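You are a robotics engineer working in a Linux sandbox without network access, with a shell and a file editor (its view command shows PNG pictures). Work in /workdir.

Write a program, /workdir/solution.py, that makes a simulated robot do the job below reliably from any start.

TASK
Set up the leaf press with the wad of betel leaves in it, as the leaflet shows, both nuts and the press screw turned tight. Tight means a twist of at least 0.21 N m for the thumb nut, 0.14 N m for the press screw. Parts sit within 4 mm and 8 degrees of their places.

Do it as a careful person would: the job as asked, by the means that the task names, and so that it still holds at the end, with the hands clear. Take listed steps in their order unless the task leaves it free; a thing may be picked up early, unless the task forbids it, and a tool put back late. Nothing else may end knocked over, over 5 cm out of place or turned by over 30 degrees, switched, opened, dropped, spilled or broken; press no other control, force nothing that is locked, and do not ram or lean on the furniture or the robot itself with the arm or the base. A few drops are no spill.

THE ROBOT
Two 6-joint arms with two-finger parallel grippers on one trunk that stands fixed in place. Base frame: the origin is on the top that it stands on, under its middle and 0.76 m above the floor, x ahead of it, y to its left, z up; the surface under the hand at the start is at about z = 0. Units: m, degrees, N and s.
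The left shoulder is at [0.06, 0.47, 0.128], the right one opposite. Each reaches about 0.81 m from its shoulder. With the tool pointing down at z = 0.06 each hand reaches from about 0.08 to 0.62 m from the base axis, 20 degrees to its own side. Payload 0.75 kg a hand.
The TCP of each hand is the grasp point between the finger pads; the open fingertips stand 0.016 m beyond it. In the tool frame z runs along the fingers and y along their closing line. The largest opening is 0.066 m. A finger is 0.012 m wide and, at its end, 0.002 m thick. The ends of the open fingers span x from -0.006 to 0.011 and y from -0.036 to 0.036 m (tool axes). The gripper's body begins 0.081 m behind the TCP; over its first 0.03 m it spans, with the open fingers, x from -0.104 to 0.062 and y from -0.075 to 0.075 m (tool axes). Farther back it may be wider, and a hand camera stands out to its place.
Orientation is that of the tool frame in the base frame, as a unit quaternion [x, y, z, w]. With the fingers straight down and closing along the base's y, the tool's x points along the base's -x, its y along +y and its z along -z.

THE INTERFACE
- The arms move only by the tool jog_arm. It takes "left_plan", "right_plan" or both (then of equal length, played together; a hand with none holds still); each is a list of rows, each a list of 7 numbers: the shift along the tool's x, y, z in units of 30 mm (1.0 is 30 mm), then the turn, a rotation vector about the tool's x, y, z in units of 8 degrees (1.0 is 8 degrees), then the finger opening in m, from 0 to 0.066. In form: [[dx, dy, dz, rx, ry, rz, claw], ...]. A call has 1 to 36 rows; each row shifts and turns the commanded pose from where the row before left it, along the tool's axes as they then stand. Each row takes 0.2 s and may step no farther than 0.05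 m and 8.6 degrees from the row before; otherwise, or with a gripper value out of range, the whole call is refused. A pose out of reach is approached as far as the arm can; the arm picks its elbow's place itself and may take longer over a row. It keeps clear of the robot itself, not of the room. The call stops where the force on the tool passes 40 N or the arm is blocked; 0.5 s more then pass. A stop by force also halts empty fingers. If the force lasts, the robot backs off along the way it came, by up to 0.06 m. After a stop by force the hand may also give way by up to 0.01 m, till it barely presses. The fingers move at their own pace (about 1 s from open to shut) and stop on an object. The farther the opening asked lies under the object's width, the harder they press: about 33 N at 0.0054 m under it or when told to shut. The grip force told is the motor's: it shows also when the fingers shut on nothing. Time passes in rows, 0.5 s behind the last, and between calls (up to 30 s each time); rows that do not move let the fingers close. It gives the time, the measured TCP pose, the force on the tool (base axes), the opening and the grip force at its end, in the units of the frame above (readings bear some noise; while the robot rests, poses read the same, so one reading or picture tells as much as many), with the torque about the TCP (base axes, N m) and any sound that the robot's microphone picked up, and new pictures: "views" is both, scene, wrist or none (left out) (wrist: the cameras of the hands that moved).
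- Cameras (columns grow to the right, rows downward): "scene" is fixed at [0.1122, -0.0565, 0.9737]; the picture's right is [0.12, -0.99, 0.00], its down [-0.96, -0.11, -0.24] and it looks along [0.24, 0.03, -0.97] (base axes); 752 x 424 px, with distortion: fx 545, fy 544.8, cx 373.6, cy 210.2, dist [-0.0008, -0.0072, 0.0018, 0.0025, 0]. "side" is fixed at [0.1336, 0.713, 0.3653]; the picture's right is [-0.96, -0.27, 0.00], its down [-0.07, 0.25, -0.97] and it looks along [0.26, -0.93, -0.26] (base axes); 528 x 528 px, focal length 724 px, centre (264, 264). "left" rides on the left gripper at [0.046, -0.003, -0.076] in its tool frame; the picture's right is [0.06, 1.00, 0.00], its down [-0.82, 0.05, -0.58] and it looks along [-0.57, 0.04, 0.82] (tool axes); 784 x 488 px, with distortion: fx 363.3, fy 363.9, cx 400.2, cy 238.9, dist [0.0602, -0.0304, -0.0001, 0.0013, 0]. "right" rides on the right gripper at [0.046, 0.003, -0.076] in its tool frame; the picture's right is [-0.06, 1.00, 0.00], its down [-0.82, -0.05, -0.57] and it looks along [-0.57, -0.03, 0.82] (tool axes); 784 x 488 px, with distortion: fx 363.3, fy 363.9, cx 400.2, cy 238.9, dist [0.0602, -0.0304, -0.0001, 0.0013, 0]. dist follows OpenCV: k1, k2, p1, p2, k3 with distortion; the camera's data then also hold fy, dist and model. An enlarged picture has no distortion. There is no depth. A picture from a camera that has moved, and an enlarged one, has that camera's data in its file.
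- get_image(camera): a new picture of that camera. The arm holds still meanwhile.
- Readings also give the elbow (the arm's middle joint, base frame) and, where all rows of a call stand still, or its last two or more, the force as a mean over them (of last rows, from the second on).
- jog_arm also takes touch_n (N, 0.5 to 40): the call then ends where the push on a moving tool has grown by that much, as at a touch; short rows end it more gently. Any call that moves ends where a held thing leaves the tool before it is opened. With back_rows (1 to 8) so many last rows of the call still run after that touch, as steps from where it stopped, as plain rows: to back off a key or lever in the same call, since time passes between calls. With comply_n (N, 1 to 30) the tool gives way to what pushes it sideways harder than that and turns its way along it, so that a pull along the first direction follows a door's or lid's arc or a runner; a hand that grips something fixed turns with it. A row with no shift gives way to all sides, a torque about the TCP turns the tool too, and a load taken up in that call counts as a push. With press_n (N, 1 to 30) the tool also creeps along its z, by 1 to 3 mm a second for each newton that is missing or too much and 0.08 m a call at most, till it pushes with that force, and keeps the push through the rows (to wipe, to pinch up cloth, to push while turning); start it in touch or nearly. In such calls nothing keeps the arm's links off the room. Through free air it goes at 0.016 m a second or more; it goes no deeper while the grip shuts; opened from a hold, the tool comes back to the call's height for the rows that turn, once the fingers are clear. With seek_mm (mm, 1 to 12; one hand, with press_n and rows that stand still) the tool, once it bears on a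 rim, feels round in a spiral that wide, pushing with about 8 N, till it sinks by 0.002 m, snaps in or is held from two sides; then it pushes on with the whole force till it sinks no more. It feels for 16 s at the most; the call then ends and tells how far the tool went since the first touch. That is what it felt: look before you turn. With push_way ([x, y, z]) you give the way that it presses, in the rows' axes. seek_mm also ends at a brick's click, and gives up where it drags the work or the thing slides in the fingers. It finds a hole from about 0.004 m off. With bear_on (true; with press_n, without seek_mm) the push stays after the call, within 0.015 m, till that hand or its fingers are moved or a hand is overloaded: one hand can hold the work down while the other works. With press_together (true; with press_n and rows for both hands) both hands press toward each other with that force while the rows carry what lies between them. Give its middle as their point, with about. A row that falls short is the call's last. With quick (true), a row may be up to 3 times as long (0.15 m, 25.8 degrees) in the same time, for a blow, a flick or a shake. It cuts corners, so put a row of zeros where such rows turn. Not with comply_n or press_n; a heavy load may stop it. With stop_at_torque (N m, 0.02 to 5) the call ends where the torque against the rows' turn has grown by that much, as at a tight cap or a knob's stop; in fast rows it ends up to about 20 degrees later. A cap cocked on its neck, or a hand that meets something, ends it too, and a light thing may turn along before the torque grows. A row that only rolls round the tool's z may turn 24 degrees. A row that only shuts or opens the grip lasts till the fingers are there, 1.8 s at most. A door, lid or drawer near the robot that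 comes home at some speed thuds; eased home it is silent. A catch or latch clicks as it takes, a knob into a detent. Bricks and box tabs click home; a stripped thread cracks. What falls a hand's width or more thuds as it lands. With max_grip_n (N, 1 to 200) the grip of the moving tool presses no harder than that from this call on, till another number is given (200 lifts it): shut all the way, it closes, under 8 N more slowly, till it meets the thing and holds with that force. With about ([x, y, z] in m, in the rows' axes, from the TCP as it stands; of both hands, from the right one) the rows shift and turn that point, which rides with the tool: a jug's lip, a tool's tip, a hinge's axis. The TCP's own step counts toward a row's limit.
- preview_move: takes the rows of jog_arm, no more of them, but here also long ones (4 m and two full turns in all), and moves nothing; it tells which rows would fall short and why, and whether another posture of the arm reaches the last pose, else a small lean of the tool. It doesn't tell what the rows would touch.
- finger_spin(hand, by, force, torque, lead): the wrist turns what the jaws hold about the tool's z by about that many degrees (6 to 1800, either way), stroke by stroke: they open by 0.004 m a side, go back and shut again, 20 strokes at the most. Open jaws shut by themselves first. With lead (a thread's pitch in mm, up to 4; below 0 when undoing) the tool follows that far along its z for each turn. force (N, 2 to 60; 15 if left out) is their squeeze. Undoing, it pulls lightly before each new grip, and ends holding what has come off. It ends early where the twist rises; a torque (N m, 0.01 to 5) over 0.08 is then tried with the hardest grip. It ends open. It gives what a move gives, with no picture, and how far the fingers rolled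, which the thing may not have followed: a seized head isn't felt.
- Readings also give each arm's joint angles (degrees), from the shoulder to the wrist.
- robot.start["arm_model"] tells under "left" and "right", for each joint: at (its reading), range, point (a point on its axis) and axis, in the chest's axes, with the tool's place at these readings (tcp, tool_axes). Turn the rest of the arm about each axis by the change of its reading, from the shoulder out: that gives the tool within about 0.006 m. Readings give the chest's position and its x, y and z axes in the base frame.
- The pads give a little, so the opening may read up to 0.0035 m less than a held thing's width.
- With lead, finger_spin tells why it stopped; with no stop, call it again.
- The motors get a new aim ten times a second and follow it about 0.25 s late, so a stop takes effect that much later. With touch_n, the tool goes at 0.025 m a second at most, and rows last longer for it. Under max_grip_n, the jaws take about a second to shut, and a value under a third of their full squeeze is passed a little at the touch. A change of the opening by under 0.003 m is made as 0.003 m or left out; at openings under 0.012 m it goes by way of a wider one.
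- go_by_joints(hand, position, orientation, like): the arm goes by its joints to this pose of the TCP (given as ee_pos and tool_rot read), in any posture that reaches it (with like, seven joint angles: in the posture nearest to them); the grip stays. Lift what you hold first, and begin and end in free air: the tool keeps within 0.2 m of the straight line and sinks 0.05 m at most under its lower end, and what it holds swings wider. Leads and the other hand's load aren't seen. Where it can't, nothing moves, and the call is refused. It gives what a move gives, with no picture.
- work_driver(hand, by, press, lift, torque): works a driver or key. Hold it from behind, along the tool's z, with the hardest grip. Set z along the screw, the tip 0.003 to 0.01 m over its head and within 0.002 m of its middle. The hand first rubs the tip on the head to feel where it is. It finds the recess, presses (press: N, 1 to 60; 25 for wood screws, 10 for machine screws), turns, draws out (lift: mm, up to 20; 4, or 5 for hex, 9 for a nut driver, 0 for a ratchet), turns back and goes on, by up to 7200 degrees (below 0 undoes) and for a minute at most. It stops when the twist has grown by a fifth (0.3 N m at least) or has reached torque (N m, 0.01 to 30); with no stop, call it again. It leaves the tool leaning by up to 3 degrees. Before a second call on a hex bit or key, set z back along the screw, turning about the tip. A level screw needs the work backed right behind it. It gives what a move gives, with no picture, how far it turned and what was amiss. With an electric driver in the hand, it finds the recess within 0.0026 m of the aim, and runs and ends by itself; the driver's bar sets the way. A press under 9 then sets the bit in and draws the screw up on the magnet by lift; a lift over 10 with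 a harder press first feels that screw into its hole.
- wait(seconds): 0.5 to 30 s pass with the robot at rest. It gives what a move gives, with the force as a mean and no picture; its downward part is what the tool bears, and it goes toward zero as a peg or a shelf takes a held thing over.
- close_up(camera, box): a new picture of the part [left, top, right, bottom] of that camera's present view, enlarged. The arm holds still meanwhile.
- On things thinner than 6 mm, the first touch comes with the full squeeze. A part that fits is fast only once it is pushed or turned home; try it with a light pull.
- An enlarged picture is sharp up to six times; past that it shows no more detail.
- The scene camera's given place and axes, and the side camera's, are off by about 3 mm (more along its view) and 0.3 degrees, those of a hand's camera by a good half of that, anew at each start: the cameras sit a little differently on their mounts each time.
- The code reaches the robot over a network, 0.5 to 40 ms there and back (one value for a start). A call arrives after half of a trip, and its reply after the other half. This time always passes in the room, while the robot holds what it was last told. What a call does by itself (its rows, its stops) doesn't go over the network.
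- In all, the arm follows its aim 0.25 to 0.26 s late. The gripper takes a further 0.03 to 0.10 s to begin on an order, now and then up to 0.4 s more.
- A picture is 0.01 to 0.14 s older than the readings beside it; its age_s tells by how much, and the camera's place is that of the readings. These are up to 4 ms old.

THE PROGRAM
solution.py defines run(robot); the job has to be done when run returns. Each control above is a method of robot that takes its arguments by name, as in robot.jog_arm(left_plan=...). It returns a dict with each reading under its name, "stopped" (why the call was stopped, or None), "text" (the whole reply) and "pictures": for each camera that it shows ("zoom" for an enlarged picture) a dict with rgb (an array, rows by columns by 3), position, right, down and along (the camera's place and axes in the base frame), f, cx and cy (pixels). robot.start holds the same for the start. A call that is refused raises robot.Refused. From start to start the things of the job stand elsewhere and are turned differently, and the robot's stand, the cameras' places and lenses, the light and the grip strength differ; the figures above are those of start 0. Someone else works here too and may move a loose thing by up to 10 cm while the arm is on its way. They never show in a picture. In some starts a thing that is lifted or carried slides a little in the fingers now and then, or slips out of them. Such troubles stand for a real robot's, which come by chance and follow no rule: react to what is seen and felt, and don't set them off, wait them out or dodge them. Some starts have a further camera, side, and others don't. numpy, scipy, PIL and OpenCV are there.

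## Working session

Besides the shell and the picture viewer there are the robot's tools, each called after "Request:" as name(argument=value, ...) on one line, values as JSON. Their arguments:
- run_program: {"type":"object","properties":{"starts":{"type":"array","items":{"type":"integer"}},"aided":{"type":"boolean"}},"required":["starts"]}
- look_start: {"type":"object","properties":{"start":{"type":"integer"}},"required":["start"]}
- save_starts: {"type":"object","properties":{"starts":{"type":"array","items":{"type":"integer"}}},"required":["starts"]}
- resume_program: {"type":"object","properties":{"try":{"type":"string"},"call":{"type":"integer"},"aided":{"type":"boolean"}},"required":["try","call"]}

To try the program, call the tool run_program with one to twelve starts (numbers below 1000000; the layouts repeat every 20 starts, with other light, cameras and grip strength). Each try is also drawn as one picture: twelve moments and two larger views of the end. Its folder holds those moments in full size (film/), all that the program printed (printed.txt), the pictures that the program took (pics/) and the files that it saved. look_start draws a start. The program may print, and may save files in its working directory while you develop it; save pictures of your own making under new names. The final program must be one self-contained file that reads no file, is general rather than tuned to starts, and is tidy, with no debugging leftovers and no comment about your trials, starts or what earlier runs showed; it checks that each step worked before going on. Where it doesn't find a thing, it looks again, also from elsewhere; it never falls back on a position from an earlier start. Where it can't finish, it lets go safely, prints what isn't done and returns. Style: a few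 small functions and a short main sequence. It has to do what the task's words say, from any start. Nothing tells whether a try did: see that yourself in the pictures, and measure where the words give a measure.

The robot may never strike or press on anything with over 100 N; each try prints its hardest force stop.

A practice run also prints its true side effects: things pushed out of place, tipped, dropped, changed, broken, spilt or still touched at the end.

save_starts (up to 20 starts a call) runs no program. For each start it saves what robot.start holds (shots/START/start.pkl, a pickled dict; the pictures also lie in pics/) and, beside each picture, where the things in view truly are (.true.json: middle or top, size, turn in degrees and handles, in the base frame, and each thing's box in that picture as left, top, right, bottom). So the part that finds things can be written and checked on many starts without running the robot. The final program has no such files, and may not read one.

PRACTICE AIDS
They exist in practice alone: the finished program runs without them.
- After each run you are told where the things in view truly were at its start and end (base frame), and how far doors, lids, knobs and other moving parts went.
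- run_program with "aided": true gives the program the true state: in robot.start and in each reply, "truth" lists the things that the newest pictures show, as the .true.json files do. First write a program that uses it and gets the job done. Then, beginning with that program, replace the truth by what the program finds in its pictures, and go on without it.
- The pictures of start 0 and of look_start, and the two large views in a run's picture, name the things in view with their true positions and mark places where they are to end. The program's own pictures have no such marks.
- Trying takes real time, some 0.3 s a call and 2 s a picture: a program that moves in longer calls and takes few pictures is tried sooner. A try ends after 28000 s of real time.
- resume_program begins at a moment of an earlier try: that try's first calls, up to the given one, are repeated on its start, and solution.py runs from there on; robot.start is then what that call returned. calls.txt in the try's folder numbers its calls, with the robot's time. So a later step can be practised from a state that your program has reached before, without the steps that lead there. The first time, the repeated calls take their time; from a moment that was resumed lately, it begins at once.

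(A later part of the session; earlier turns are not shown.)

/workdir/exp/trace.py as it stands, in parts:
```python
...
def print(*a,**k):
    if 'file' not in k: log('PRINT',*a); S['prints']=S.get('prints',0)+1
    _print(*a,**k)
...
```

View /workdir/runs/072_start257/film.png

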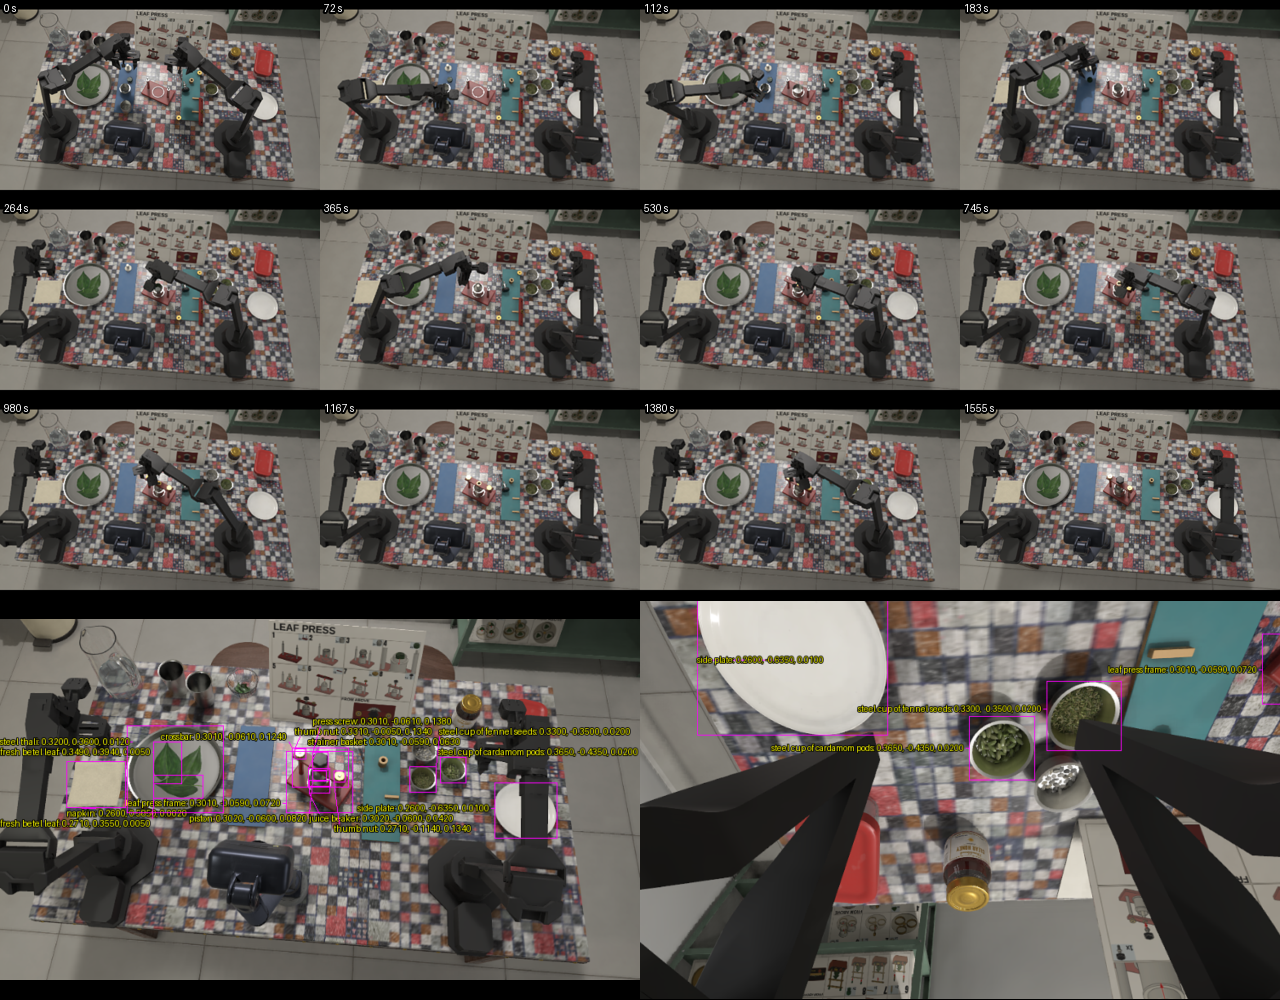

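View /workdir/runs/072_start262/film.png

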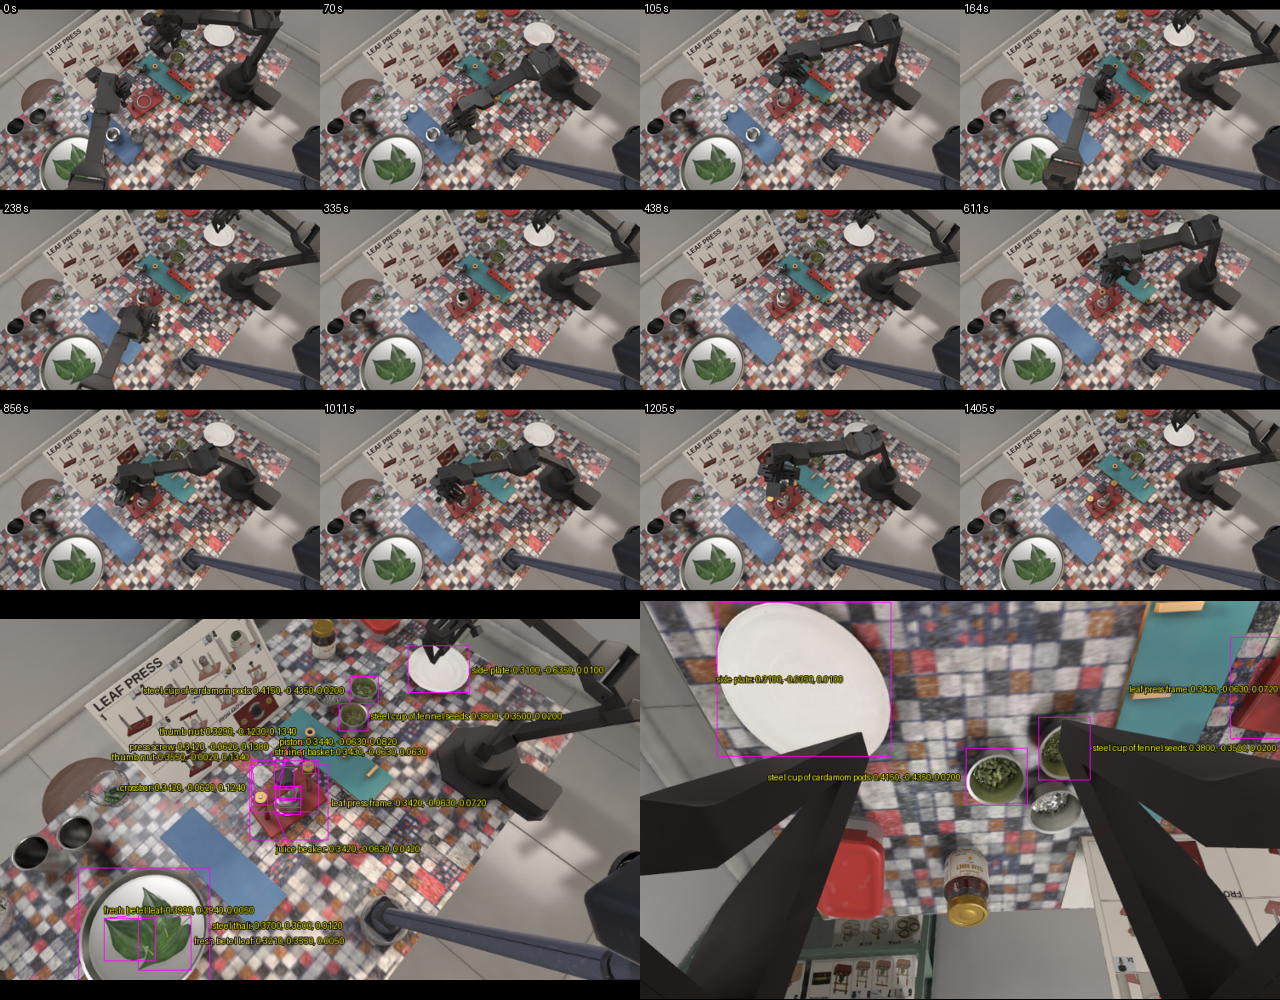

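```bash
cd /workdir; cat > /tmp/m.py <<'E'
import numpy as np
D={257:((.296,-.051,-112),(.301,-.059,-119),[(.302,-.06),(.301,-.059),(.302,-.058),(.302,-.06),(.301,-.061),(.301,-.061)],61,[(.331,-.005),(.271,-.114)]),
258:((.248,.052,-85),(.259,.043,-95),[(.26,.042),(.26,.043),(.26,.043),(.261,.043),(.259,.043),(.259,.043)],-95,[(.254,-.019),(.265,.104)]),
259:((.25,-.059,80),(.25,-.059,80),[(.25,-.06),(.249,-.059),(.25,-.06),(.25,-.059),(.251,-.059),(.251,-.059)],80,[(.26,.002),(.239,-.121)]),
260:((.325,-.035,-57),(.308,-.041,-45),[(.308,-.041),(.309,-.041),(.309,-.04),(.308,-.041),(.308,-.041),(.308,-.041)],135,[(.264,.003),(.351,-.085)]),
261:((.248,.055,-96),(.248,.055,-96),[(.249,.056),(.25,.056),(.25,.057),(.25,.055),(.248,.056),(.248,.056)],84,[(.242,-.006),(.254,.117)]),
262:((.342,-.062,-102),(.342,-.063,-102),[(.342,-.063),(.343,-.063),(.343,-.062),(.344,-.063),(.342,-.062),(.342,-.062)],-102,[(.355,-.002),(.329,-.123)])}
for s,(a,b,P,bar,N) in D.items():
    c=np.array(b[:2]);u=np.array([np.cos(np.radians(b[2])),np.sin(np.radians(b[2]))])*.062
    print(s,'frame moved %.0f mm %d deg'%(1e3*np.hypot(a[0]-b[0],a[1]-b[1]),abs(a[2]-b[2])),'parts max %.1f mm'%(1e3*np.linalg.norm(np.array(P)-c,axis=1).max()),'bar turn',(bar-b[2]+90)%180-90,'nuts',[round(1e3*min(np.linalg.norm(n-c-u),np.linalg.norm(n-c+u)),1) for n in np.array(N)])
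E
python3 /tmp/m.py; for r in runs/071_start251 runs/072_start262; do cmp solution.py $r/solution.py && echo "same as $r"; done; grep -n "^import\|^from" solution.py; grep -n -i "open(\|pickle\|imread\|imwrite\|np.load\|np.save\|truth\|debug\|trial\|TODO" solution.py; grep -n "print(" solution.py; tail -45 solution.py
```

```text
257 frame moved 9 mm 7 deg parts max 2.0 mm bar turn 0 nuts [np.float64(0.2), np.float64(0.8)]
258 frame moved 14 mm 10 deg parts max 2.0 mm bar turn 0 nuts [np.float64(0.5), np.float64(1.0)]
259 frame moved 0 mm 0 deg parts max 1.0 mm bar turn 0 nuts [np.float64(0.8), np.float64(1.0)]
260 frame moved 18 mm 12 deg parts max 1.4 mm bar turn 0 nuts [np.float64(0.2), np.float64(0.9)]
261 frame moved 0 mm 0 deg parts max 2.8 mm bar turn 0 nuts [np.float64(0.8), np.float64(0.6)]
262 frame moved 1 mm 0 deg parts max 2.0 mm bar turn 0 nuts [np.float64(0.4), np.float64(0.7)]
same as runs/071_start251
same as runs/072_start262
7:import copy
8:import functools
9:import itertools
11:import numpy as np
12:import cv2
13:from scipy.optimize import least_squares
14:from scipy.spatial.transform import Rotation
1825:            print(f"Trying again: {trouble}.")
1863:        print(f"Stopped: {trouble}. Not done: " + ", ".join(part.kind for part in parts if not part.seated))
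1868:            print(f"The hands aren't parked yet: {trouble}.")
        if part.seated:
            return
    raise Trouble(f"the {part.kind} can't be brought to its seat")


def withdraw(bench):
    """Sets down what is held and parks the hands."""
    back_off(bench)
    for arm in bench.arms:
        if arm.held:
            room, grasp, part = bench.room(), held_grasp(arm), arm.held
            put(bench, arm, min([part.origin] + stands(room, part.kind), key=lambda place: best_spin(arm, grasp, room, part, place)[0]))
    bench.use(None)


def steps(bench):
    """The parts in the leaflet's order, each with its seat. A nut's and the screw's is the start of the thread."""
    crossbar, basket, beaker, piston, wad, screw, nut, other_nut = bench.parts
    beaker.seat = Place(pose(p=(0, 0, 0.016)), bench.frame, rim=0.0065)
    basket.seat = Place(pose(p=(0, 0, 0.0385)), bench.frame, rim=0.03)
    wad.seat = Place(pose(p=(0, 0, 0.002)), basket, rim=0.047, floor=0.049)
    piston.seat = Place(pose(p=(0, 0, 0.0197)), basket, rim=0.029)
    crossbar.seat = Place(pose(p=(0, 0, 0.117)), bench.frame, rim=0.026, snug=True)
    nut.seat = Place(pose(p=(-0.062, 0, 0.134)), bench.frame, rim=0.009, snug=True)
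    other_nut.seat = Place(pose(p=(0.062, 0, 0.134)), bench.frame, rim=0.009, snug=True)
    screw.seat = Place(pose(), crossbar, rim=0.014, snug=True)
    return [beaker, basket, wad, piston, crossbar, nut, other_nut, screw]


def run(robot):
    bench = Bench(robot)
    parts = steps(bench)
    try:
        bench.begin()
        for part in parts:
            mount(bench, part)
    except SETBACKS as trouble:
        print(f"Stopped: {trouble}. Not done: " + ", ".join(part.kind for part in parts if not part.seated))
    for _ in range(3):
        try:
            return withdraw(bench)
        except SETBACKS as trouble:
            print(f"The hands aren't parked yet: {trouble}.")
```

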